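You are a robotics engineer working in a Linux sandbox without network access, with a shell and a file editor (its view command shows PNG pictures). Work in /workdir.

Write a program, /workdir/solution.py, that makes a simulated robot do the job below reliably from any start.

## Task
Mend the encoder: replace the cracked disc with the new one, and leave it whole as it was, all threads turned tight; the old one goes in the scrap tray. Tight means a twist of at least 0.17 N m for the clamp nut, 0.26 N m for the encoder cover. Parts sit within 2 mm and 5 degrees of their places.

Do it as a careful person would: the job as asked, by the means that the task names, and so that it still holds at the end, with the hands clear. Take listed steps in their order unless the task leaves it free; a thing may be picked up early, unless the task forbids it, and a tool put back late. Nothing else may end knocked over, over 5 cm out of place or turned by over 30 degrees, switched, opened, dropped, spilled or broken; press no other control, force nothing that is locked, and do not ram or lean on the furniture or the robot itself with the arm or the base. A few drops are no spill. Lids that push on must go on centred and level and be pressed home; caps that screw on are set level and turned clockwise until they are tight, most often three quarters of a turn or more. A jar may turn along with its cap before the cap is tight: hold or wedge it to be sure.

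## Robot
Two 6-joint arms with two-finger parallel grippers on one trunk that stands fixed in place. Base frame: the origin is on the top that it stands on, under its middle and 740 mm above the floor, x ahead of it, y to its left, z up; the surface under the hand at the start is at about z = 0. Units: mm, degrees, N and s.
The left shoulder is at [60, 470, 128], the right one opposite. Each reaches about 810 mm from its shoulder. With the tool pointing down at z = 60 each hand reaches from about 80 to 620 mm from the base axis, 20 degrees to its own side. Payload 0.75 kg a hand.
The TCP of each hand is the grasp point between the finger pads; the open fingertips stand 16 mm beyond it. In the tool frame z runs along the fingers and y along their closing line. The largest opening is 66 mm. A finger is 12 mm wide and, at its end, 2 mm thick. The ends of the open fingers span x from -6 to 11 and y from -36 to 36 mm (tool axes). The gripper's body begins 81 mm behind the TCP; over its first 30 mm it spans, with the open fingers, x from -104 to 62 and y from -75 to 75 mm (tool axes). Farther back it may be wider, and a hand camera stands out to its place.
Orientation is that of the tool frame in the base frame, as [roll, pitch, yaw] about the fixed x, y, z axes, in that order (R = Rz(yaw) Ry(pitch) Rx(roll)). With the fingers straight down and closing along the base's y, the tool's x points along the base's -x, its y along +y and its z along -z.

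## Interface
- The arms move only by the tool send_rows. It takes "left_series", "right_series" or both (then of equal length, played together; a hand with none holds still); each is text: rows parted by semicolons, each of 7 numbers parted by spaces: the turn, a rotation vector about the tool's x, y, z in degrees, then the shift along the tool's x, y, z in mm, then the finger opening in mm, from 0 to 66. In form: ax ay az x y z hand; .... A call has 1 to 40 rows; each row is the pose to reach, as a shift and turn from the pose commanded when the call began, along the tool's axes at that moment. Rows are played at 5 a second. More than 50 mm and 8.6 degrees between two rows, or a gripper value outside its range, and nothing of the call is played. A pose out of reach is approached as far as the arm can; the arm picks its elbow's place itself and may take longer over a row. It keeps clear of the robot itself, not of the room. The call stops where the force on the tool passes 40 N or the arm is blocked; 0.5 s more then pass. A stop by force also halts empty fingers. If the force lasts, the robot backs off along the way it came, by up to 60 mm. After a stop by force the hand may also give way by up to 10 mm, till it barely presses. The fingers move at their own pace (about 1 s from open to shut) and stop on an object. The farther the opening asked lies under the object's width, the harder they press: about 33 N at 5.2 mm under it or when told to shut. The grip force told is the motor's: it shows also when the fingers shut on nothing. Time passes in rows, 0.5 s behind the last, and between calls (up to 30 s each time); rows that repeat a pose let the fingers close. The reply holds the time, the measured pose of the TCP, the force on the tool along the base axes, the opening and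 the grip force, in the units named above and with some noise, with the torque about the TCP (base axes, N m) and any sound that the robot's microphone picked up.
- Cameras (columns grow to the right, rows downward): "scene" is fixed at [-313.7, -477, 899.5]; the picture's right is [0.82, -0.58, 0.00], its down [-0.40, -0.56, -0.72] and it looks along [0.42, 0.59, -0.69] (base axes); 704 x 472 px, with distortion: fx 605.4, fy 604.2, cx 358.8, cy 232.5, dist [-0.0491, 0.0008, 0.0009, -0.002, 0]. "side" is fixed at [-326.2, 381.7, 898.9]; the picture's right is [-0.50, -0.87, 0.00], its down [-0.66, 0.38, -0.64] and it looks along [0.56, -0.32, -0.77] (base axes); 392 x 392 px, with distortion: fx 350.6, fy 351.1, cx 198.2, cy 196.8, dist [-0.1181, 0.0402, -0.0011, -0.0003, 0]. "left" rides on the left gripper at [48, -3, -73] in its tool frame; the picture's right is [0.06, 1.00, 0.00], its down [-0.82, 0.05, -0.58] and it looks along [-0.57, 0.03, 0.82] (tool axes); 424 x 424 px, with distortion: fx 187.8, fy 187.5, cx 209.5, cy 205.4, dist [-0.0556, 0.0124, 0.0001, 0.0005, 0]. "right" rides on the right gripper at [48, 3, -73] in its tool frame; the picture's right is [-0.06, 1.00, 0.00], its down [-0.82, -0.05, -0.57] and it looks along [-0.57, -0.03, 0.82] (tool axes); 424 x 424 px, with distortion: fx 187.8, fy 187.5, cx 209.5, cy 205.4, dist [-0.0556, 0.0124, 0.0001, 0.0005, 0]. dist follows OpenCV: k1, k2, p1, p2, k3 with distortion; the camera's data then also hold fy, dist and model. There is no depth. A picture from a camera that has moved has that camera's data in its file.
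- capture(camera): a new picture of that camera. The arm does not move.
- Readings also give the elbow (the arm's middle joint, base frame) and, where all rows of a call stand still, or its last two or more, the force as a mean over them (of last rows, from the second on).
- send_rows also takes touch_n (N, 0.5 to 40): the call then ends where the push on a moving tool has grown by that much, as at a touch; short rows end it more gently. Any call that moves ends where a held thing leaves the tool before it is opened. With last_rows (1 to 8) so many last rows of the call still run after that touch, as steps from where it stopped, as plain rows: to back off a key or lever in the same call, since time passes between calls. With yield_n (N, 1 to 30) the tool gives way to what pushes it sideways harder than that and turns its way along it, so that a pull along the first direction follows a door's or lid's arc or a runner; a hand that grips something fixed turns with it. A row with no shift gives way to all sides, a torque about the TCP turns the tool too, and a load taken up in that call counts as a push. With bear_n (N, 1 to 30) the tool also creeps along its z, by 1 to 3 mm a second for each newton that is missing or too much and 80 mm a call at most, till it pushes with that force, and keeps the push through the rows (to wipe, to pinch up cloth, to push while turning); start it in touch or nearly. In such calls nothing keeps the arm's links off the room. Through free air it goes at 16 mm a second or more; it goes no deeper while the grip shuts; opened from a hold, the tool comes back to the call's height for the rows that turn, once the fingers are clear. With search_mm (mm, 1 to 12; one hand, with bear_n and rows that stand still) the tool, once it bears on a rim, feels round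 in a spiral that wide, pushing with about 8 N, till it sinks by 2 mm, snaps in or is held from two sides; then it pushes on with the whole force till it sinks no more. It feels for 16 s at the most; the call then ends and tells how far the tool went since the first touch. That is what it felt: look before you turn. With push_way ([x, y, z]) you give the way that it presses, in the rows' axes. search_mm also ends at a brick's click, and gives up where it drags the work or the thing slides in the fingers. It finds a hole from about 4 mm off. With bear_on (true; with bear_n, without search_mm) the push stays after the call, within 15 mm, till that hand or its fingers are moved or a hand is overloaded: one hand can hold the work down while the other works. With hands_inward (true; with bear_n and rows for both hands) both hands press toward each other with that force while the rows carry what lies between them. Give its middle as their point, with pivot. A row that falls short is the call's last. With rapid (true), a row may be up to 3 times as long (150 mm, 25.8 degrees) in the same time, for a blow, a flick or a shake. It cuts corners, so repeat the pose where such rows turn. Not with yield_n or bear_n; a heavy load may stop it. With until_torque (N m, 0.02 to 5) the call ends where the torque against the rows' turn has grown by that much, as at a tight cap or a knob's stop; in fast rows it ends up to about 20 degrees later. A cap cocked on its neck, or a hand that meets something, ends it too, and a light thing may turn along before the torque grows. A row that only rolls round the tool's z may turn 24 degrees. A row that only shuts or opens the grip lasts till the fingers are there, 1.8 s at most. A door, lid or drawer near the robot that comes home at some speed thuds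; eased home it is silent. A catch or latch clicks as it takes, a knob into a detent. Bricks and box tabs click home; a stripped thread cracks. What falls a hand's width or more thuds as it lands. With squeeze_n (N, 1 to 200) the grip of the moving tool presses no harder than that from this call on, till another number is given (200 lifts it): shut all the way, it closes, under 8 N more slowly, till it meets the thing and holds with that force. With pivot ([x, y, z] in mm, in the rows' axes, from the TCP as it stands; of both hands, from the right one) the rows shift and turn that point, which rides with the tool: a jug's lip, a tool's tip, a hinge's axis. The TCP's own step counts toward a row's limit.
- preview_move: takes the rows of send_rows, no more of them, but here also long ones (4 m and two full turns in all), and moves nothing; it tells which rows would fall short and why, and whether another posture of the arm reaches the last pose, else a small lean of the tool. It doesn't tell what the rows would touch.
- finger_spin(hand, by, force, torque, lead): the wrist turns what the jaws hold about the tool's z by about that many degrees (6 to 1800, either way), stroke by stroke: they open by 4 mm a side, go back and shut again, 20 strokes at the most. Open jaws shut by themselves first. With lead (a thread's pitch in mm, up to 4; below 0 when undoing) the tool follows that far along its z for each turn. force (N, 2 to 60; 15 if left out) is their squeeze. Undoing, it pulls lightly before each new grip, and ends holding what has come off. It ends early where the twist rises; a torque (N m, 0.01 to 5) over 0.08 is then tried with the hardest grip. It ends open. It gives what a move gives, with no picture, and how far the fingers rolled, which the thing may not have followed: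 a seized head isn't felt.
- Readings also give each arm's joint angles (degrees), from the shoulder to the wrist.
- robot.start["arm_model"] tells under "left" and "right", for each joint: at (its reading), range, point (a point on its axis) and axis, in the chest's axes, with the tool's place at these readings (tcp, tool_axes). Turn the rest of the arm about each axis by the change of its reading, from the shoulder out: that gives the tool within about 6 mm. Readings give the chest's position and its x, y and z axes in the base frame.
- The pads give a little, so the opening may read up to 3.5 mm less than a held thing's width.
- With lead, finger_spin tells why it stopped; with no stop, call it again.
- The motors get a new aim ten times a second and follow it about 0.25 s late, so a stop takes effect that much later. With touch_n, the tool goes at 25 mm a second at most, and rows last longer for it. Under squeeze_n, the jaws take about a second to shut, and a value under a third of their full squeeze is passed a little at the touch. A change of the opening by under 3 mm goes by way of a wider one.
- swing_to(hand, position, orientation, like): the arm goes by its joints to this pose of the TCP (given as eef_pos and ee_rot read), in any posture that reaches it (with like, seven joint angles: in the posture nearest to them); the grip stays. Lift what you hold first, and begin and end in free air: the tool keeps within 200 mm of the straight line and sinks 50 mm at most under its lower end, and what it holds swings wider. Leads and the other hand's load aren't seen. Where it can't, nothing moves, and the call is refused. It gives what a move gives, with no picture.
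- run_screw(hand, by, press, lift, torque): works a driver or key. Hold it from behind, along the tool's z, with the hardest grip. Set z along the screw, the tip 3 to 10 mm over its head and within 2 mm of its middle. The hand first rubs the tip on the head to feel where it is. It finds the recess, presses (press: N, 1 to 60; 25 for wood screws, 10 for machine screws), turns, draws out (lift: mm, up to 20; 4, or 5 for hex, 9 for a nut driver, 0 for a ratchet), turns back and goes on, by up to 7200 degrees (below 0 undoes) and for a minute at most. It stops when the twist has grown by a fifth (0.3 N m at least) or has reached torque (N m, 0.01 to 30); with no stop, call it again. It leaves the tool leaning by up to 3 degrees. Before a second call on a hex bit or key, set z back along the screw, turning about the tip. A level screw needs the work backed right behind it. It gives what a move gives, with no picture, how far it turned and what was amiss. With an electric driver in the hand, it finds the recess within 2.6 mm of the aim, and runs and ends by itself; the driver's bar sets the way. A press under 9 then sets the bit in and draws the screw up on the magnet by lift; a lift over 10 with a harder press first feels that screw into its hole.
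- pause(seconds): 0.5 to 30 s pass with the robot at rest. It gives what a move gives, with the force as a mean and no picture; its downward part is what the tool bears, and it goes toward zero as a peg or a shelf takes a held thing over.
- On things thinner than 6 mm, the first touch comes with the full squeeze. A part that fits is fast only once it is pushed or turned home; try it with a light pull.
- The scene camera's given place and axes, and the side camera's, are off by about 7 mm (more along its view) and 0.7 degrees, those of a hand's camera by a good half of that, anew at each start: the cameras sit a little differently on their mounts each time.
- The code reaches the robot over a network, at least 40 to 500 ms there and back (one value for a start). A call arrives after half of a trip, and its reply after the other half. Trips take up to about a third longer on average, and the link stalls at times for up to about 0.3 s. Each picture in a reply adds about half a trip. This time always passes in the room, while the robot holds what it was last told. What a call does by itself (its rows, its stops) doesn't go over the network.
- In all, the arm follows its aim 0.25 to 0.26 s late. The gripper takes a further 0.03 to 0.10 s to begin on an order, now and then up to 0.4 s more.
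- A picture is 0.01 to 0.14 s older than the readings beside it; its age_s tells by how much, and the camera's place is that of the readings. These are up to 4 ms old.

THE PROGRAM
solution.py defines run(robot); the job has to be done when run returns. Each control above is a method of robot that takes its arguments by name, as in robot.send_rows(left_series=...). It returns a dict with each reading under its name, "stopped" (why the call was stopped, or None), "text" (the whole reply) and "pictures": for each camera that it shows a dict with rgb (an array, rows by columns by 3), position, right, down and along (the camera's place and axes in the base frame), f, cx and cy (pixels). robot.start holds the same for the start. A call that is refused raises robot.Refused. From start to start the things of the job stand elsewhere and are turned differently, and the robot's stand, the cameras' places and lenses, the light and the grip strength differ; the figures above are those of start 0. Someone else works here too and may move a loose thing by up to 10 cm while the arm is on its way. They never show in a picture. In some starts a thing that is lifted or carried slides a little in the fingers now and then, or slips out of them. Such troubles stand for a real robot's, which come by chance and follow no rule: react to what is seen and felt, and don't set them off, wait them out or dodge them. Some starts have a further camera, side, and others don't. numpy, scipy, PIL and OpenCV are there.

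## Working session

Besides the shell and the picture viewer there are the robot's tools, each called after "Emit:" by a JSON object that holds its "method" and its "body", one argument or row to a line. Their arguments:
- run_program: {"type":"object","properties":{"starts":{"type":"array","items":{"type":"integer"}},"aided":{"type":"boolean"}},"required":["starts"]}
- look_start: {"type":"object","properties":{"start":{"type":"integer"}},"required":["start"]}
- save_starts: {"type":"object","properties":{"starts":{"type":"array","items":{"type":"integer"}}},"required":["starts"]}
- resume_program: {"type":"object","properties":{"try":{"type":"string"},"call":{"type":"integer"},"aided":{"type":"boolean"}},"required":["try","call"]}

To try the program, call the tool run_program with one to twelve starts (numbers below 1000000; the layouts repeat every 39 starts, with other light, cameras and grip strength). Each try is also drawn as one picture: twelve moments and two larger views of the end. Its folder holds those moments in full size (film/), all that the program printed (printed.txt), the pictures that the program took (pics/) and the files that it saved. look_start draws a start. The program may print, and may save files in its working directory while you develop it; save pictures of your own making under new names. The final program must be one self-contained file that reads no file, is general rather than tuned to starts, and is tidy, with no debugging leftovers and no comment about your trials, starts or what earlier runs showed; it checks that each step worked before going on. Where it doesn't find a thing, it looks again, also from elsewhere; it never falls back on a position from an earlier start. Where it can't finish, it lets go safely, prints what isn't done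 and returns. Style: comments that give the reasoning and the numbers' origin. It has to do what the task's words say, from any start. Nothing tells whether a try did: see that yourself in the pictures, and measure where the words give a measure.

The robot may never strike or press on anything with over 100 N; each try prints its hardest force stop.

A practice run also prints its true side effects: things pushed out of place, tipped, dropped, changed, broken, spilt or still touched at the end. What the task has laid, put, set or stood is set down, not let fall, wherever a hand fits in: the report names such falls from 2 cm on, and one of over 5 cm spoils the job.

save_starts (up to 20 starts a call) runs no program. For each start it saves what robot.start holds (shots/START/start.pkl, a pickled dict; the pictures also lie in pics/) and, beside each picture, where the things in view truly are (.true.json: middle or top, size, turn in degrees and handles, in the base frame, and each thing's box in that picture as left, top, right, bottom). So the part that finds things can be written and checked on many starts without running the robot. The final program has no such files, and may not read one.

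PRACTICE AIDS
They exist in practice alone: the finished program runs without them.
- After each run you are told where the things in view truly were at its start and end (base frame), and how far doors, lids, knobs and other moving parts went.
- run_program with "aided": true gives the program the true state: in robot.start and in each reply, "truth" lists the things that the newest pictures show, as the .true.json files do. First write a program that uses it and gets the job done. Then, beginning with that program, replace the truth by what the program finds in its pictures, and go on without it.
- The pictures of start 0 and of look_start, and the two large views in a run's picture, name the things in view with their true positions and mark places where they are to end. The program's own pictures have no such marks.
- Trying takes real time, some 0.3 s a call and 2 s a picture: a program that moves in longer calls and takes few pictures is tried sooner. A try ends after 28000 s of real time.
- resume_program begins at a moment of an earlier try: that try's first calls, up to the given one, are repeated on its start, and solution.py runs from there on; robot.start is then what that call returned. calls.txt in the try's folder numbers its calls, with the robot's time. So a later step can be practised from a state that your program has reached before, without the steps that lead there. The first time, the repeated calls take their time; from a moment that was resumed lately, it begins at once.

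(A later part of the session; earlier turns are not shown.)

```bash
cd /workdir && cat src/3_* src/4_*
```

```text
# ------------------------------------------------------ poses from pictures

class View:
    """A picture with its camera. `pose` is the camera's, and may be bettered."""

    def __init__(self, picture):
        rgb = np.asarray(picture["rgb"], np.float32)
        # The exposure differs, so the bulk of the picture is brought to one level.
        self.rgb = rgb * (150 / max(float(np.percentile(rgb.mean(2), 65)), 30))
        self.layers = [cv2.GaussianBlur(layer, (0, 0), 0.6) for layer in
                       (self.rgb.mean(2), self.rgb[..., 0] - self.rgb[..., 2])]
        self.focal = np.array([picture["f"], picture.get("fy", picture["f"])])
        self.centre = np.array([picture["cx"], picture["cy"]])
        self.dist = picture.get("dist", (0, 0, 0, 0, 0))
        axes = np.array([picture["right"], picture["down"], picture["along"]]).T
        self.pose = pose(picture["position"], Rotation.from_matrix(axes).as_matrix())
        self.open = np.zeros(rgb.shape[:2], np.float32)  # 1 where the room shows
        self.open[3:-3, 3:-3] = 1

    def project(self, points):
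        local = (points - self.pose[:3, 3]) @ self.pose[:3, :3]
        # Far outside the picture the lens formula folds back, hence the clip.
        x, y = (np.clip(local[..., k] / np.maximum(local[..., 2], 1e-3), -2, 2) for k in (0, 1))
        k1, k2, p1, p2, k3 = self.dist
        r2 = x * x + y * y
        scale = 1 + r2 * (k1 + r2 * (k2 + r2 * k3))
        return np.stack([x * scale + 2 * p1 * x * y + p2 * (r2 + 2 * x * x),
                         y * scale + p1 * (r2 + 2 * y * y) + 2 * p2 * x * y],
                        -1) * self.focal + self.centre

    def pixel_size(self, frame):
        return norm(frame[:3, 3] - self.pose[:3, 3]) / self.focal[0]

    def mask(self, shape, frame):
        """Blank out what a round thing hides."""
        circle = rotation(np.outer(np.arange(0, 360, 15), (0, 0, 1)))[:, :, 0]
        for radius, foot, top in shape.solids:
            ends = np.vstack([(radius + 2) * circle + (0, 0, z) for z in (foot, top)])
            pixels = np.int32(self.project(apply(frame, ends)))
            cv2.fillConvexPoly(self.open, cv2.convexHull(pixels), 0)

    def mask_fingers(self, tool, opening):
        """Blank out a wedge from each fingertip to the picture's border."""
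        for corners in finger_corners(opening):
            wedge = self.project(apply(tool, corners))
            wedge[0] += 20 * (wedge[0] - wedge[1])
            wedge[4] += 20 * (wedge[4] - wedge[3])
            wedge = [np.round(wedge).astype(np.int32)]
            cv2.fillPoly(self.open, wedge, 0)
            cv2.polylines(self.open, wedge, True, 0, 6)


def sample(image, pixels):
    """The image at an array of pixels, which OpenCV takes in rows of limited length."""
    count = pixels.size // 2
    rows = np.resize(np.float32(pixels), (count // 256 + 1, 256, 2))
    values = cv2.remap(image, rows, None, cv2.INTER_LINEAR, borderMode=cv2.BORDER_REPLICATE)
    return values.reshape(-1, *image.shape[2:])[:count].reshape(pixels.shape[:-1] + image.shape[2:])


def sample_layers(view, edges, pixels):
    """Each edge point's own layer at its pixels (points x ... x 2)."""
    values = np.zeros(pixels.shape[:-1])
    for number, layer in enumerate(view.layers):
        own = edges[:, 9] == number
        if own.any():
            values[own] = sample(layer, pixels[own])
    return values


def signed(fall, edges):
    return np.where(edges[:, 10:] == 0, abs(fall), fall * edges[:, 10:])


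def seen_edges(view, shape, frame, covered_by, gap):
    """The outline in sight, `gap` pixels apart, with its pixels and normals."""
    eye = view.pose[:3, 3]
    edges = shape.outline(apply(inv(frame), eye), gap * view.pixel_size(frame))
    for other, at in covered_by:
        edges = edges[~other.hides(apply(inv(at) @ frame, edges[:, :3]), apply(inv(at), eye), 1.5)]
    pixels, along, outward = (view.project(apply(frame, edges[:, :3] + nudge))
                              for nudge in (0, 0.1 * edges[:, 3:6], 0.1 * edges[:, 6:9]))
    normals = unit(along - pixels)[:, ::-1] * (1, -1)
    normals[((outward - pixels) * normals).sum(1) < 0] *= -1
    return edges, pixels, normals


def scan(view, shape, frame, span, axes, covered_by):
    """Shift the shape over a grid of +-span along axes, to where most edges show."""
    edges, _, normals = seen_edges(view, shape, frame, covered_by, 5)
    if len(edges) < 8:
        return frame
    # Steps of 1.3 pixels cannot jump an edge; a shift along z shows less.
    steps = 1.3 * view.pixel_size(frame) * np.array([1, 1, 2.5])
    lines = [step * np.arange(-(far // step), far // step + 1) for far, step in zip(span, steps)]
    shifts = np.stack(np.meshgrid(*lines), -1).reshape(-1, 3) @ axes.T
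    pixels = view.project(apply(frame, edges[:, :3])[:, None] + shifts)
    across = 1.5 * normals[:, None]
    fall = np.maximum(signed(sample_layers(view, edges, pixels - across)
                             - sample_layers(view, edges, pixels + across), edges), 0)
    # Each point's say levels off, so a few hard edges don't outvote the rest.
    score = (fall / (fall + 25) * sample(view.open, pixels)).sum(0)
    return shift(*shifts[score.argmax()]) @ frame


def nearest_edges(view, edges, pixels, normals, reach):
    """How far along its normal each point finds an edge, and how strong a one."""
    offsets = np.arange(-reach - 1.5, reach + 1.6, 0.5)
    # Averaging along the edge blurs the disc's slits into one dark band.
    beside = np.array([-1.5, -0.5, 0.5, 1.5])[:, None] * (normals[:, ::-1] * (1, -1))[:, None]
    lines = pixels[:, None] + offsets[:, None] * normals[:, None]
    profile = sample_layers(view, edges, lines[:, :, None] + beside[:, None]).mean(2)
    fall = signed(profile[:, :-4] - profile[:, 4:], edges)
    before, here, after, offsets = fall[:, :-2], fall[:, 1:-1], fall[:, 2:], offsets[3:-3]
    strength = np.where((here >= before) & (here > after), np.maximum(here, 0), 0)
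    best = np.arange(len(edges)), (strength ** 0.5 * (1 - 0.4 * (offsets / reach) ** 2)).argmax(1)
    # The top of the parabola through three samples gives fractions of a pixel.
    fine = 0.25 * (before - after) / np.minimum(before - 2 * here + after, -1e-6)
    return offsets[best[1]] + np.clip(fine[best], -0.25, 0.25), strength[best]


def refine(view, shape, frame, expected, doubt, axes, covered_by):
    """Pull the outline onto the picture's edges, held to the expected pose.

    Returns the pose, and the share of the outline that then lies on an edge.
    """
    hold = np.array(doubt, float) ** -2
    for reach in 4, 3, 2, 2, 1.5:
        edges, pixels, normals = seen_edges(view, shape, frame, covered_by, 2.4)
        shown = sample(view.open, pixels) > 0.5 if len(edges) else np.zeros(0, bool)
        if shown.sum() < 20:
            return frame, 0.0
        edges, pixels, normals = edges[shown], pixels[shown], normals[shown]
        offsets, strength = nearest_edges(view, edges, pixels, normals, reach)
        found = pixels + offsets[:, None] * normals
        for step in range(4):
            points = apply(frame, edges[:, :3])
            pixels = view.project(points)
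            miss = ((found - pixels) * normals).sum(1)
            by_shift = np.stack([((view.project(points + 0.1 * axis) - pixels) * normals).sum(1)
                                 for axis in axes.T], 1) / 0.1
            by_turn = np.radians(np.cross((points - frame[:3, 3]) @ axes, by_shift))
            slope = np.c_[by_shift, by_turn]
            # Faint edges may be grain, and far ones some other thing's.
            tolerance = max(0.4, 0.3 * reach * 0.8 ** step)
            weight = 2 * np.clip((strength - 5) / 25, 0, 1) / (1 + (miss / tolerance) ** 2) ** 2
            astray = np.r_[(expected[:3, 3] - frame[:3, 3]) @ axes,
                           rotvec(expected[:3, :3] @ frame[:3, :3].T) @ axes]
            change = np.linalg.solve(slope.T @ (slope * weight[:, None]) + np.diag(hold),
                                     slope.T @ (weight * miss) + hold * astray)
            frame = pose(frame[:3, 3] + axes @ change[:3],
                         rotation(axes @ change[3:]) @ frame[:3, :3])
    return frame, float(np.mean((abs(miss) < 0.8) & (strength > 8)))


def locate(view, shape, guesses, span, doubt, axes=np.eye(3), covered_by=()):
    """The best fit from any of the guesses, the first being the expected pose.

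    `span` is how far to search and `doubt` how unsure that pose is (three
    shifts, three turns), both along `axes`. Returns the pose and its match.
    """
    return max((refine(view, shape, scan(view, shape, guess, span, axes, covered_by),
                       guesses[0], doubt, axes, covered_by) for guess in guesses),
               key=lambda fit: fit[1])


def looks_warm(view, part, frame):
    """Whether a ring on the part is coloured; a highlight may bleach some of it."""
    radius, z = (0.35 * part.width, part.waist) if part.threaded else (17, 3)
    ring = [apply(frame @ turn(z=angle), (radius, 0, z)) for angle in range(0, 360, 10)]
    pixels = view.project(np.array(ring))
    light, warm = (sample(layer, pixels) for layer in view.layers)
    return np.percentile(warm / (light + 10), 85) > 0.42


# ----------------------------------------------------- the table from above

CELL = 2.0  # of a map that covers the left arm's reach
GRID = np.stack(np.meshgrid(np.arange(-120, 500, CELL), np.arange(-260, 540, CELL)), -1)
LEAFLET_WIDTH = 420  # an A3 sheet, which leans back by half its height


def from_above(view, image, height):
    """The image laid onto the map at this height, and where that is seen."""
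    pixels = view.project(np.dstack([GRID, np.full(GRID.shape[:2], height)]))
    return sample(image, pixels), sample(view.open, pixels) > 0.99


def edge_field(view, layer, height):
    """On the map, the way in which a layer rises; about 1 long at any edge."""
    flat, seen = from_above(view, view.layers[layer], height)
    slope = np.dstack([cv2.Sobel(flat, -1, 1, 0), cv2.Sobel(flat, -1, 0, 1)]) / 8
    return slope * seen[..., None] / (norm(slope, axis=2, keepdims=True) + 6), seen


def offsets_within(radius):
    """The offsets (mm) of the cells of a filter that reaches this far."""
    line = CELL * np.arange(-(radius // CELL), radius // CELL + 1)
    return np.stack(np.meshgrid(line, line), -1)


def correlate(image, kernel):
    return cv2.filter2D(np.float32(image), -1, np.float32(kernel), borderType=cv2.BORDER_CONSTANT)


def peaks(score, count):
    """The best places on a map, 30 mm or more apart, as (score, place)."""
    score, found = score.copy(), []
    for _ in range(count):
        best = np.unravel_index(score.argmax(), score.shape)
        found.append((score[best], GRID[best]))
        score[norm(GRID - GRID[best], axis=2) < 30] = -np.inf
    return found


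def ring_votes(view, shape, table):
    """For each cell, how well the shape's rings show if it stands there."""
    votes = 0
    for radius, z, layer, sign in shape.rings:
        if sign and z > 0:  # a ring on its very foot is hidden from above
            field, _ = edge_field(view, layer, table + z)
            offsets = offsets_within(radius + 4)
            ring = np.exp(-((norm(offsets, axis=2) - radius) / CELL) ** 2)
            kernel = -sign * unit(offsets) * (ring / ring.sum())[..., None]
            votes += sum(correlate(field[..., k], kernel[..., k]) for k in (0, 1))
    return votes / sum(z > 0 for _, z, *_ in shape.rings)


def find_leaflet(views, table):
    """The middle of the leaflet's foot, x away from the robot; None if unseen.

    Its foot is the one long edge on the table with white on the far side.
    """
    fields, seen = zip(*(edge_field(view, LIGHT, table) for view in views))
    field = sum(fields) / np.maximum(sum(seen), 1)[..., None]
    offsets, lines = offsets_within(LEAFLET_WIDTH / 2), []
    for angle in np.arange(-40, 41, 1.5):
        axes = rotation((0, 0, angle))[:2, :2]
        line = np.exp(-(offsets @ axes[:, 0] / 4) ** 2)
        score, place = peaks(correlate(field @ axes[:, 0], line / line.sum())
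                             * (GRID[..., 0] > 100), 1)[0]
        lines.append((score, shift(*place, table) @ turn(z=angle)))
    score, foot = max(lines, key=lambda line: line[0])
    return foot if score > 0.12 else None


def find_colour(views, test, height, radius):
    """The middle of the round patch that passes a colour test, or None."""
    total = count = 0
    for view in views:
        rgb, seen = from_above(view, view.rgb, height)
        total, count = total + seen * np.where(test(*rgb.transpose(2, 0, 1)), 1, -1), count + seen
    # The colour counts for within the radius and against around it, so that the
    # rim decides when the middle is hidden. Hidden cells have no say.
    distance = norm(offsets_within(1.6 * radius), axis=2) / radius
    inner = np.clip(4 * (1 - distance), 0, 1)
    outer = np.clip(4 * (distance - 1), 0, 1) * (distance < 1.6)
    vote = total / np.maximum(count, 1)
    filled = correlate(np.maximum(vote, 0), inner / inner.sum())
    score, place = peaks(np.where(filled > 0.15, correlate(vote, inner - 0.5 * outer), -np.inf), 1)[0]
    return place if np.isfinite(score) else None


def is_red(r, g, b):
    """The tray. The orange of the cover and of its pictures has more green than blue."""
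    return (r > 1.7 * g + 10) & (g - b < 0.15 * (r - b))


def is_blue(r, g, b):
    return b > 1.35 * r + 15


def bare_table(views, table):
    """The cells that some view shows as plain grey, with no edge on them."""
    bare = np.zeros(GRID.shape[:2], bool)
    for view in views:
        rgb, seen = from_above(view, cv2.GaussianBlur(view.rgb, (0, 0), 1), table)
        light = rgb.mean(2) + 1
        slope = np.hypot(cv2.Sobel(light, -1, 1, 0), cv2.Sobel(light, -1, 0, 1)) / 8
        plain = seen & (slope < 0.025 * light)
        tint = rgb / light[..., None]
        # The light colours the grey: take it from the palest plain cells.
        paleness = norm(tint - 1, axis=2)
        grey = plain & (paleness <= np.percentile(paleness[plain], 30))
        bare |= (plain & (norm(tint - np.median(tint[grey], 0), axis=2) < 0.1)
                 & (light > 0.55 * np.median(light[grey])))
    return bare
```

```bash
cd /workdir && cat src/5_*
```

```text
# --------------------------------------------------------------------- arm

JOINTS = [0, 1, 3, 4, 5, 6]  # the third of the seven readings is no joint
# Friction lets each joint rest this far behind its command, as measured with
# small moves to and fro: up to 4 mm at the tool, each way.
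PLAY = np.array([0.3, 0.52, 0.48, 0.12, 0.17, 0.3])
TRAVEL_HEIGHT = 170  # the open hand and the smaller parts pass 35 mm over the closed encoder
TRAVEL_REACH = 500   # farther out, the tool can't point down at that height
MAST_ROOM = 155      # the hand swings 110 mm wide; the mast, at the origin, takes 28
FLIP = turn(x=180)   # from a part's axes to those of a tool that points down on it


def off_mast(place, room=MAST_ROOM):
    """A place on the table's plane, pushed out from the mast if it lies too near."""
    return place * max(1, room / norm(place))


class Arm:
    """The left arm, moved to true poses in spite of friction and wrong readings."""

    def __init__(self, robot):
        self.robot = robot
        start, model = robot.start, robot.start["arm_model"]["left"]
        chest = pose(start["chest position"], np.array(start["chest axes"]).T)
        self.pivots = apply(chest, model["point"])[JOINTS]
        self.axes = unit(np.array(model["axis"])[JOINTS] @ chest[:3, :3].T)
        self.limits = np.array(model["range"])[JOINTS]
        self.base = self.pivots[0, :2]
        self.first_joints = np.array(model["at"])[JOINTS]
        self.first_pose = read_pose(start, "left")
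        self.joints = self.first_joints.copy()  # as read
        self.offsets = np.zeros(6)              # true less read
        self.slack = np.zeros(6)                # commanded less read
        self.told_mount = inv(self.first_pose) @ View(start["pictures"]["left"]).pose
        self.mount = self.told_mount            # the camera in tool axes
        self.opening = 66.0                     # as commanded
        self.width = start["left_gripper_width"]
        self.holding = None

    def forward(self, joints):
        """The tool's pose, and its change (mm, degrees) per degree of each joint."""
        chain, axes, pivots = np.eye(4), [], []
        for axis, pivot, turned in zip(self.axes, self.pivots,
                                       rotation(self.axes * (joints - self.first_joints)[:, None])):
            axes.append(chain[:3, :3] @ axis)
            pivots.append(apply(chain, pivot))
            chain = chain @ pose(pivot - turned @ pivot, turned)
        tool = chain @ self.first_pose
        return tool, np.c_[np.radians(np.cross(axes, tool[:3, 3] - pivots)), axes].T

    def inverse(self, goal, joints):
        """Newton's steps from these joints to the goal; None if it isn't reached."""
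        for _ in range(40):
            tool, slope = self.forward(joints)
            miss = np.r_[goal[:3, 3] - tool[:3, 3], rotvec(goal[:3, :3] @ tool[:3, :3].T)]
            if abs(miss).max() < 0.01:
                return joints
            step = np.linalg.lstsq(slope, miss, rcond=1e-4)[0]
            joints = joints + step / max(1, abs(step).max() / 20)
        return None

    def solve(self, goal):
        """The readings at which the tool truly is at the goal, or None."""
        bearing = heading(goal[:2, 3] - self.base)
        roll = (heading(goal[:2, 0]) - bearing) % 360 - 180
        # Start from the usual posture: elbow up, tool down.
        joints = self.inverse(goal, np.array([-bearing, 0, 100, 0, 80, roll]))
        if joints is None:
            return None
        joints = joints - self.offsets
        inside = (joints > self.limits[:, 0] + 2) & (joints < self.limits[:, 1] - 2)
        return joints if inside.all() else None

    @property
    def tool(self):
        return self.forward(self.joints + self.offsets)[0]

    @property
    def roll_now(self):
        return self.joints[5] + self.offsets[5]

    def facing(self, frame, roll):
        """The upright frame, spun so that a tool over it has its wrist at `roll`."""
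        return untwisted(frame, turn(z=heading(frame[:2, 3] - self.base) + 180 + roll))

    def note(self, reading, near, asked=0.0):
        """Take in a pose reading; what was asked for and not done is slack.

        The pose is read more finely than the joints, which only tell the posture.
        """
        joints = self.inverse(reading, near)
        if joints is None:
            raise Trouble("the arm's reading fits no posture")
        self.slack = np.clip(self.slack + asked - (joints - self.joints), -PLAY, PLAY)
        self.joints = joints

    def send(self, series, asked=0.0, **stops):
        reply = self.robot.send_rows(left_series=series, **stops)
        self.note(read_pose(reply, "left"), np.array(reply["left_joint angles"])[JOINTS], asked)
        self.width = reply["left_gripper_width"]
        # The pads give by up to 3.5 mm; anything less is no longer the part.
        if self.holding and self.width < self.holding.width - 5:
            part, self.holding = self.holding, None
            raise Slipped(f"the {part.name} slipped out of the fingers")
        return reply

    def path(self, start, end, shares):
        """Joints at these shares of a way that arcs round the arm's base, clear of the mast."""
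        ends = [self.forward(joints + self.offsets)[0][:3, 3] for joints in (start, end)]
        polar = np.array([(norm(p[:2] - self.base), heading(p[:2] - self.base), p[2],
                           min(norm(p[:2]), MAST_ROOM)) for p in ends])
        path = []
        for share in shares:
            rough = start + share * (end - start) + self.offsets
            radius, bearing, z, room = polar[0] + share * (polar[1] - polar[0])
            place = off_mast(self.base + radius * rotation((0, 0, bearing))[:2, 0], room)
            exact = self.inverse(pose((*place, z), self.forward(rough)[0][:3, :3]), rough)
            path.append((rough if exact is None else exact) - self.offsets)
        return path

    def go(self, goal, pace=30, **stops):
        """One move, of up to `pace` mm a row. Returns why it stopped, if it did."""
        end = self.solve(goal)
        if end is None:
            raise Trouble("the arm can't reach there")
        between = inv(self.tool) @ goal
        # Easing in and out makes the fastest row 1.5 times the mean one.
        count = min(38, 1 + int(1.5 * max(norm(between[:3, 3]) / pace,
                                          abs(end - self.joints)[[0, 3, 4, 5]].sum() / 7)))
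        shares = np.arange(1, count + 1) / count
        if not stops:
            shares = shares ** 2 * (3 - 2 * shares)
        # Each joint's command leads by its play, on the side it moves to. The
        # lead builds up over the first tenth of a degree, so noise doesn't flip it.
        start = self.joints + self.slack
        last, slack, commands = self.joints, self.slack, []
        for joints in self.path(self.joints, end, shares):
            last, slack = joints, np.clip(slack + 8 * (joints - last), -PLAY, PLAY)
            commands.append(joints + slack)
        back = inv(self.forward(start)[0])
        steps = [back @ self.forward(command)[0] for command in commands]
        # Two rows of rest let the arm catch up before the reading.
        return self.send(as_series(steps + 2 * steps[-1:], self.opening),
                         commands[-1] - start, **stops)["stopped"]

    def move(self, goal, within=6.0):
        """Move through free air, and again until the tool is within so many mm.

        The joints stick and slip, so each try ends about 1 mm off, at random.
        """
        for _ in range(10):
            miss = inv(goal) @ self.tool
            if (norm(miss[:2, 3]) < within and abs(miss[2, 3]) < within + 0.7
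                    and tilt(miss) < 1.2 and abs(heading(miss[:, 0])) < 5):
                break
            stopped = self.go(goal)
            if stopped or norm(goal[:3, 3] - self.tool[:3, 3]) > 25:
                raise Trouble(f"the arm was held up: {stopped or 'it is in its own way'}")

    def lower(self, goal, beyond=0.0):
        """Creep to the goal and so far below it, or to a touch on the way there."""
        touch = 8
        for _ in range(8):
            before = self.tool[2, 3]
            if not self.go(shift(z=-beyond) @ goal, pace=4, touch_n=touch):
                return
            # Friction alone can pass for a touch. Then the next try gets on; far out,
            # where friction shows as up to 10 N, it may need a higher mark for that.
            stalled = before - self.tool[2, 3] < 1
            if stalled and (touch > 8 or self.tool[2, 3] - goal[2, 3] < 5):
                return
            touch = 14 if stalled else 8

    def feel_down(self):
        """Bear on with 8 N, circling by up to 3 mm, till the held part sinks no more."""
        self.send(as_series(2 * [np.eye(4)], self.opening), bear_n=8, search_mm=3)
        self.slack = np.zeros(6)

    def overhead(self, tool):
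        """The nearest pose at the height for travel where the wrist can roll freely."""
        place = tool[:2, 3]
        for _ in range(3):
            out = off_mast(place) - self.base
            place = self.base + out * min(1, TRAVEL_REACH / norm(out))
        # The cover hangs lowest, and may slide by 20 mm more before it is lost.
        height = TRAVEL_HEIGHT + 20 * (self.holding is COVER)
        return pose((*place, max(tool[2, 3], height)), tool[:3, :3])

    def travel(self, goal):
        """Go up, across and down; a short way needs no detour."""
        end = self.solve(goal)
        if end is None:
            raise Trouble("the arm can't reach there")
        if norm(goal[:2, 3] - self.tool[:2, 3]) > 25 or abs(end[5] - self.joints[5]) > 25:
            self.move(self.overhead(self.tool))
            if abs(end[5] - self.joints[5]) > 60:
                self.roll(end[5] - self.joints[5])
            self.move(self.overhead(goal))
        self.move(goal)

    def reaches(self, above, goal):
        """Whether the arm gets from overhead to both poses, clear of the robot itself."""
        # The goal may yet turn out to lie some mm lower, or nearer to the arm's foot.
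        nearer = shift(*8 * unit(self.base - goal[:2, 3]), -4) @ goal
        stations = [self.solve(tool) for tool in
                    (self.overhead(self.tool), self.overhead(above), above, goal, nearer)]
        if any(joints is None for joints in stations):
            return False
        path = stations[:1] + self.path(*stations[:2], (0.25, 0.5, 0.75, 1)) + stations[2:]
        back = inv(self.forward(self.joints + self.slack)[0])
        series = as_series([back @ self.forward(joints)[0] for joints in path], self.opening)
        try:
            return "fall short" not in self.robot.preview_move(left_series=series)["text"]
        except self.robot.Refused:
            return False

    def roll(self, angle, rise=0.0, rest=0, **stops):
        """Turn the wrist alone; above 0 is anticlockwise as seen from above.

        Rows of rest at the end make the reading of the torque a mean.
        """
        count = int(np.ceil(abs(angle) / 20))
        shares = np.minimum(np.arange(1, count + rest + 1) / count, 1)
        series = ";".join(f"0 0 {-angle * share:.3f} 0 0 {-rise * share:.3f} {self.opening}"
                          for share in shares)
        asked = np.linalg.lstsq(self.forward(self.joints)[1], [0, 0, rise, 0, 0, 0], rcond=1e-4)[0]
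        return self.send(series, asked + (0, 0, 0, 0, 0, angle), **stops)

    def open(self, opening):
        self.holding, self.opening = None, opening
        self.send(as_series(2 * [np.eye(4)], opening))

    def close_on(self, part):
        """Shut with the full grip, and check that what is held is as wide as the part."""
        self.opening = 0.0
        for _ in range(2):  # the gripper now and then starts late
            self.send(as_series(3 * [np.eye(4)], 0))
            if self.width < part.width + 1.5:
                break
        if not -4 < self.width - part.width < 2.5:
            raise Trouble(f"the fingers missed the {part.name}")
        self.holding = part

    def look(self):
        """A picture of the hand camera, with the joints at which it was taken."""
        view = View(self.robot.capture(camera="left")["pictures"]["left"])
        self.note(view.pose @ inv(self.told_mount), self.joints)
        view.joints = self.joints
        view.pose = self.tool @ self.mount
        view.mask_fingers(self.tool, self.width)
        return view

    def find_mount(self):
        """Find how the camera sits on the hand, from the fingers in its pictures.

        It is told to about 4 mm and 0.4 degrees, and far worse along its view. With
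        wide and with narrow jaws, the fingers stand against different backgrounds.
        """
        fits, axes = [], self.told_mount[:3, :3]
        guesses = [shift(*far * axes[:, 2]) for far in (0, -20, 20)]
        for opening in 40, 66:
            self.open(opening)
            view = View(self.robot.capture(camera="left")["pictures"]["left"])
            view.pose = self.told_mount
            fits.append(locate(view, finger_shape(self.width), guesses, (11, 11, 10),
                               (4, 4, 9, 0.4, 0.4, 0.4), axes))
        good = [tool for tool, match in fits if match > 0.75]
        if good:
            mean = pose(np.mean([tool[:3, 3] for tool in good], 0),
                        rotation(np.mean([rotvec(tool[:3, :3]) for tool in good], 0)))
            self.mount = inv(mean) @ self.told_mount
        return bool(good)

    def calibrate(self, sightings):
        """Fit the joints' offsets to views of the encoder; returns its pose.

        A sighting is the joints as read and the encoder's pose in the camera.
        The encoder stands level, on the table, and the same for every view.
        """
        def stand(values):
            return shift(*values[6:9]) @ turn(z=values[9])

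        def misses(values):
            result = []
            for joints, seen in sightings:
                camera = self.forward(joints + values[:6])[0] @ self.mount
                miss = inv(stand(values)) @ camera @ seen
                # A fit is good to about 1/300 of its distance and 0.3 degrees.
                result += [apply(miss, (0, 0, 60)) - (0, 0, 60), rotvec(miss[:3, :3])]
                result[-2:] = result[-2] * 300 / norm(seen[:3, 3]), result[-1] / 0.3
            # The tool is read 2 to 6 degrees wrong, mostly at the light wrist joints.
            return np.concatenate(result + [values[:6] / (1, 1, 1, 2, 2, 4), values[8:9] / 3])

        joints, seen = sightings[-1]
        first = self.forward(joints + self.offsets)[0] @ self.mount @ seen
        values = least_squares(misses, np.r_[self.offsets, first[:3, 3], heading(first[:, 0])],
                               loss="soft_l1").x
        self.offsets = values[:6]
        return stand(values)


def park_right_arm(robot):
    """Move the right hand to its own side, if it hangs over the left one's work."""
    for _ in range(3):
        reply = robot.pause(seconds=0.5)
        tool = read_pose(reply, "right")
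        if tool[1, 3] < -250:
            return
        # Stretched across, it can only rise as it draws in toward its shoulder.
        places = np.linspace(tool[:3, 3], (230, -380, 300), 25)[1:]
        steps = [inv(tool) @ pose(place, tool[:3, :3]) for place in places]
        robot.send_rows(right_series=as_series(steps, np.clip(reply["right_gripper_width"], 0, 66)))
    raise Trouble("the right arm doesn't get out of the way")
```

```bash
cd /workdir && cat src/6_*
```

```text
# ------------------------------------------------------------------- scene

# Places (radius, bearing) round the arm's base from which the hand camera sees
# all the table that the arm reaches; the fingertips pass over the leaflet.
LOOKOUTS = (180, -45), (180, -100), (320, -80), (440, -72)
LOOKOUT_HEIGHT = 295
HOVER = 45  # over a grip, the fingertips then clear the part by 20 mm or more
GOOD_MATCH = 0.5  # true fits have 0.7 or more of their outline on edges, false ones 0.3
FAIR_MATCH = 0.38  # enough where the place is known, or a nearer look will decide


def hand_points(opening):
    """Points on the fingers, the rail, the motor and the camera, in tool axes."""
    fingers = [(x, side * (opening / 2 + bulge), z) for side in (-1, 1)
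               for z, bulge, *edges in ((15.5, 2, -2, 8), (0, 10, -8, 11), (-20, 17, -15, 15),
                                        (-40, 25, -22, 19), (-60, 32, -28, 23)) for x in edges]
    rail = [(x, y, -81) for x in (-30, 30) for y in range(-75, 76, 25)]
    motor = [(x, y, z) for x in (-104, -80, -55) for y in (-25, 0, 25) for z in (-81, -135)]
    camera = [(x, y, -58) for x in (40, 62) for y in (-22, 0, 22)]
    return np.array(fingers + rail + motor + camera, float)


def nominal_hold(part):
    """A part's pose in tool axes. What is to be turned lies on the wrist's axis."""
    return shift(0 if part.threaded else PAD_MIDDLE, 0, part.grip) @ FLIP


def swung(part, hold, angle):
    """The hold, with the part swung round the line between the pads."""
    waist = pose(apply(hold, (0, 0, part.waist)))
    return waist @ turn(y=angle) @ inv(waist) @ hold


def swing_of(hold):
    return np.degrees(np.arctan2(-hold[0, 2], -hold[2, 2]))


def toppled_nuts(place, table):
    """The poses in which the nut can rest here other than upright."""
    return [shift(*place, table + NUT.height) @ FLIP] + [
        shift(*place, table + NUT.radius) @ turn(z=angle) @ turn(y=90) @ shift(z=-NUT.waist)
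        for angle in range(0, 360, 30)]


class Scene:
    """Where things are, and the looking that keeps this true."""

    def __init__(self, arm):
        self.arm = arm
        self.stand = None    # the encoder as the arm was calibrated on it
        self.encoder = None  # the encoder as last seen from close by
        self.leaflet = self.tray = self.carrier = self.bare = None
        self.fitted = {part: part.seat for part in (OLD_DISC, NUT, COVER)}  # heights
        self.lying = {}      # the poses of loose parts
        self.gripped = None  # the held part's pose in tool axes when the fingers shut,
        self.in_hand = None  # and as last seen

    @property
    def table(self):
        return self.stand[2, 3]

    def over(self, place, height, roll=0):
        return self.arm.facing(shift(*place, height), roll) @ FLIP

    def lookouts(self, roll=0):
        return [self.over(self.arm.base + radius * rotation((0, 0, bearing))[:2, 0],
                          LOOKOUT_HEIGHT, roll) for radius, bearing in LOOKOUTS]

    def look_from(self, tool):
        self.arm.travel(tool)
        return self.arm.look()

    def survey(self):
        """Find the encoder, calibrate the arm on it, and map the table."""
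        arm, views, sightings = self.arm, [], []

        def sight(tool):
            view = self.look_from(tool)
            views.append(view)
            _, place = peaks(ring_votes(view, CLOSED_ENCODER, 0), 1)[0]
            # The plate is square, so a quarter turn of guesses covers all.
            guesses = [shift(*place) @ turn(z=angle) for angle in (0, -36, -18, 18, 36)]
            frame, match = locate(view, CLOSED_ENCODER, guesses, (10, 10, 20), (30, 30, 30, 5, 5, 30))
            if match > 0.6:
                sightings.append((view.joints, inv(view.pose) @ frame))

        for roll in 0, 40, -40:
            if not sightings:
                for tool in self.lookouts(roll):
                    sight(tool)
        if not sightings:
            raise Trouble("the encoder is not to be seen")
        # Close views from three sides tell the wrist's offsets apart.
        place = arm.calibrate(sightings)[:2, 3]
        for roll in 90, -30, -150:
            sight(self.over(place, TRAVEL_HEIGHT, roll))
        self.stand = self.encoder = arm.calibrate(sightings)
        for view in views:
            view.pose = arm.forward(view.joints + arm.offsets)[0] @ arm.mount
        views = views[:-3]
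        self.leaflet = find_leaflet(views, self.table)
        self.tray = find_colour(views, is_red, self.table + 14, 62)
        self.carrier = find_colour(views, is_blue, self.table + 6, 38)
        self.bare = bare_table(views, self.table)
        fits = [fit for fit in (self.spot(view, NEW_DISC, FAIR_MATCH) for view in views) if fit]
        if fits:
            self.lying[NEW_DISC] = max(fits, key=lambda fit: fit[1])[0]

    def in_front(self, but=None):
        """The round things that may hide others, with their poses."""
        things = [(part.shape, self.encoder @ shift(z=z))
                  for part, z in self.fitted.items() if part is not but]
        if self.arm.holding not in (None, but, *self.fitted):
            things.append((self.arm.holding.shape, self.arm.tool @ self.in_hand))
        return things

    def see_encoder(self, view):
        expected = pose(self.encoder[:3, 3], self.stand[:3, :3])
        hiding = self.in_front() + [(BOARD, self.encoder)]
        frame, match = locate(view, HOUSING, [expected], (6, 6, 6), (3, 3, 3, 0.4, 0.4, 1),
                              covered_by=hiding)
        if match < GOOD_MATCH:
            raise Trouble("the encoder doesn't show clearly")
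        # Parts that sit on the axis show 0.5 mm beyond it, as seen from the camera.
        self.encoder = shift(*-0.5 * self.arm.tool[:3, 0]) @ frame

    def measure_height(self, view, part, least=GOOD_MATCH):
        """Measure how high a part sits on the encoder's axis; False if it doesn't show."""
        self.see_encoder(view)
        frame, match = locate(view, part.shape, [self.encoder @ shift(z=self.fitted[part])],
                              (1.5, 1.5, 8), (0.4, 0.4, 5, 0.5, 0.5, 0.01))
        if match > least:
            self.fitted[part] = (inv(self.encoder) @ frame)[2, 3]
        return match > least

    def see_fitted(self, view, part):
        """A fitted part's pose. If glare hides it, the housing and its last height tell."""
        self.measure_height(view, part, FAIR_MATCH)
        return self.encoder @ shift(z=self.fitted[part])

    def see_held(self, view):
        """Measure the held part's pose, for it may have slid; False if it doesn't show."""
        part, tool = self.arm.holding, self.arm.tool
        # The pads centre it and square it across their closing line, tool y. It can
        # only slide toward their tips, and swing round the place where they press.
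        changes = [(slide, swing) for slide in np.arange(0, part.height - part.grip + TIP, 9)
                   for swing in (0, -8, 8, -16, 16, -24, 24, -32, 32)[:5 if slide else 9]]
        if abs(swing_of(self.gripped)) > 30:  # too little of its outline shows to tell them apart
            del changes[1:]
        fits = []
        for slide, swing in changes:
            guess = tool @ shift(z=slide) @ swung(part, self.gripped, swing)
            frame, match = locate(view, part.shape, [guess], (5, 2, 7),
                                  (3, 1, 3, 1, 3 if swing else 1, 0.01), tool[:3, :3])
            # A round part looks much alike either way, so a change must fit clearly better.
            fits.append((match - 0.08 * bool(swing) - abs(swing) / 400 - slide / 200, frame))
        match, frame = max(fits, key=lambda fit: fit[0])
        if match > FAIR_MATCH:
            self.in_hand = inv(tool) @ frame
        return match > FAIR_MATCH

    def held_loosely(self):
        """Whether the part has slid too far for the fingers to press it home."""
        slid = apply(self.in_hand - self.gripped, (0, 0, self.arm.holding.waist))
        return norm(slid) > 6 or abs(swing_of(self.in_hand)) > 22

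    def fit_lying(self, view, part, frame, least=GOOD_MATCH):
        """Fit a part near this pose; a disc may lean on something by 15 degrees."""
        guesses, doubt = [frame], (1, 1, 12 if 45 < tilt(frame) < 135 else 0.01)
        if not part.threaded:
            doubt = 8, 8, 0.01
            guesses += [shift(*frame[:2, 3], self.table + 6) @ turn(z=angle) @ turn(x=11)
                        @ turn(z=-angle) for angle in range(0, 360, 60)]
        frame, match = locate(view, part.shape, guesses, (6, 6, 8), (10, 10, 4, *doubt),
                              covered_by=self.in_front() + [(HOUSING, self.encoder)])
        beside = norm(apply(frame, (0, 0, part.waist))[:2] - self.encoder[:2, 3]) > 64
        if match > least and beside and looks_warm(view, part, frame) == part.warm:
            return frame, match
        return None

    def see_lying(self, view, part):
        fit = self.fit_lying(view, part, self.lying[part])
        if not fit:
            raise Trouble(f"the {part.name} is no longer where it was")
        self.lying[part] = fit[0]
        return fit[0]

    def spot(self, view, part, least=GOOD_MATCH):
        """The best fit of a part anywhere on the table in this view, or None."""
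        votes = ring_votes(view, part.shape, self.table)
        votes[self.off_table()] = -1
        for other, frame in self.lying.items():
            if other is not part:
                votes[norm(GRID - frame[:2, 3], axis=2) < 15] = -1
        fits = []
        for vote, place in peaks(votes, 3):
            if vote > 0.1:
                rests = toppled_nuts(place, self.table) if part is NUT else []
                fits += [self.fit_lying(view, part, frame, least)
                         for frame in [shift(*place, self.table)] + rests]
        # Of so many toppled poses, one may fit as well as the upright one by chance.
        return max(filter(None, fits), key=lambda fit: fit[1] - 0.05 * (tilt(fit[0]) > 45),
                   default=None)

    def lose(self, part):
        """Give a part up for missing from the encoder; the search for it begins there."""
        self.lying[part] = self.encoder @ shift(z=self.fitted.pop(part))

    def back_on_axis(self, view, part):
        """Whether a part that slipped over the encoder has slid back onto it."""
        self.fitted[part] = part.loose
        if not self.measure_height(view, part):
            del self.fitted[part]
        return part in self.fitted

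    def find(self, part):
        """Look for a loose part where it last was, and then all over the table."""
        def leads():
            if part in self.lying:
                yield self.lying.pop(part)
            for tool in self.lookouts(0) + self.lookouts(50) + self.lookouts(-50):
                fit = self.spot(self.look_from(tool), part, FAIR_MATCH)
                if fit:
                    yield fit[0]

        for lead in leads():
            for roll in 0, 40:
                tool = self.arm.overhead(self.over(lead[:2, 3], 0, roll))
                view = self.look_from(tool)
                if norm(lead[:2, 3] - self.encoder[:2, 3]) < 50 and self.back_on_axis(view, part):
                    return
                fit = self.spot(view, part)
                if fit:
                    self.lying[part] = fit[0]
                    return
        raise Trouble(f"the {part.name} is not to be seen")

    def find_tray(self):
        """Look at the tray past the old disc, until it shows where it is expected."""
        def leads():
            for _ in range(2):
                if self.tray is not None:
                    yield self.tray
            for bearing in -75, -90, -62:
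                yield self.arm.base + 560 * rotation((0, 0, bearing))[:2, 0]
                if self.tray is not None:
                    yield self.tray

        for place in leads():
            # The camera sees freely along the fingers; leaning out, they reach.
            view = self.look_from(self.over(place, self.table) @ turn(y=-30) @ shift(-40, 0, -210))
            if self.arm.holding:
                view.mask(self.arm.holding.shape, self.arm.tool @ self.in_hand)
            else:
                view.mask(OLD_DISC.shape, self.lying[OLD_DISC])
            self.tray = find_colour([view], is_red, self.table + 14, 62)
            if self.tray is not None and norm(self.tray - place) < 25:
                return
        raise Trouble("the scrap tray is not to be seen")

    def off_table(self):
        """The map's cells under the leaflet, the robot, and the encoder with its brass gland."""
        cells = np.dstack([GRID, np.full(GRID.shape[:2], self.table)])
        taken = self.from_leaflet(cells) < 0
        for place, radius in (self.encoder[:2, 3], 64), ((0, 0), 50), (self.arm.base, 80):
            taken |= norm(GRID - place, axis=2) < radius
        return taken

    def from_leaflet(self, points):
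        """How far points are from the leaflet's face; below 0 inside it."""
        if self.leaflet is None:
            return np.full(points.shape[:-1], np.inf)
        x, y, z = np.moveaxis(apply(inv(self.leaflet), points), -1, 0)
        # Its middle is only roughly known along its foot, hence the extra width.
        return np.maximum(0.9 * (0.5 * z - x), abs(y) - LEAFLET_WIDTH / 2 - 40)

    def obstacles(self, but):
        """Upright cylinders round all that stands about: place, radius, top."""
        things = [((0, 0), 50, 60), ((0, 0), 28, 600),                # the robot's mast
                  (self.arm.base, 105, 12), (self.arm.base, 55, 130),  # the arm's foot
                  (self.encoder[:2, 3], 64, 35), (self.encoder[:2, 3], 50, 54),  # gland, body
                  (self.encoder[:2, 3], 35, 71), (self.encoder[:2, 3], 13, 111)]  # disc, nut
        if self.carrier is not None:
            things += [(self.carrier, 39, 6), (self.carrier, 11, 22)]  # plate and peg
        if self.tray is not None and but is not OLD_DISC:
            things.append((self.tray, 82, 24))
        return things + [(frame[:2, 3], part.radius, part.height)
                         for part, frame in self.lying.items() if part is not but]

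    def clearance(self, tool, part):
        """The least gap between the hand, open for this part, and other things."""
        local = hand_points(part.opening)
        points = apply(tool, local)
        gaps = [np.maximum(norm(points[:, :2] - place, axis=1) - radius,
                           points[:, 2] - self.table - top)
                for place, radius, top in self.obstacles(part)]
        gaps.append((abs(apply(inv(self.encoder), points)) - (PLATE, PLATE, 6)).max(1))
        # Only the fingertips are meant to come near the table.
        over_table = points[:, 2] - self.table + np.where(local[:, 2] < 0, -8, 0)
        return np.min(gaps + [self.from_leaflet(points), np.where(over_table < 0, over_table, 99)])

    def free_places(self, part):
        """Places for a part on bare table, with room round it, near ones first."""
        free = self.bare & ~self.off_table()
        for place, radius, _ in self.obstacles(part) + [(self.encoder[:2, 3], 88, 6)]:  # the plate
            free &= norm(GRID - place, axis=2) > radius
        room = cv2.distanceTransform(np.uint8(free), cv2.DIST_L2, 5) * CELL - part.radius
        # Nearer its base or its mast the arm is in its own way; 25 mm of room
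        # is ample for the fingers and the map's errors.
        reach = norm(GRID - self.arm.base, axis=2)
        handy = (reach > 190) & (reach < 480) & (norm(GRID, axis=2) > 125) & (room > 10)
        score = (np.minimum(room, 25) + 0.1 * np.minimum(norm(GRID, axis=2), 190)
                 - 0.03 * norm(GRID - self.encoder[:2, 3], axis=2))
        return [place for value, place in peaks(np.where(handy, score, -np.inf), 12)
                if np.isfinite(value)]
```

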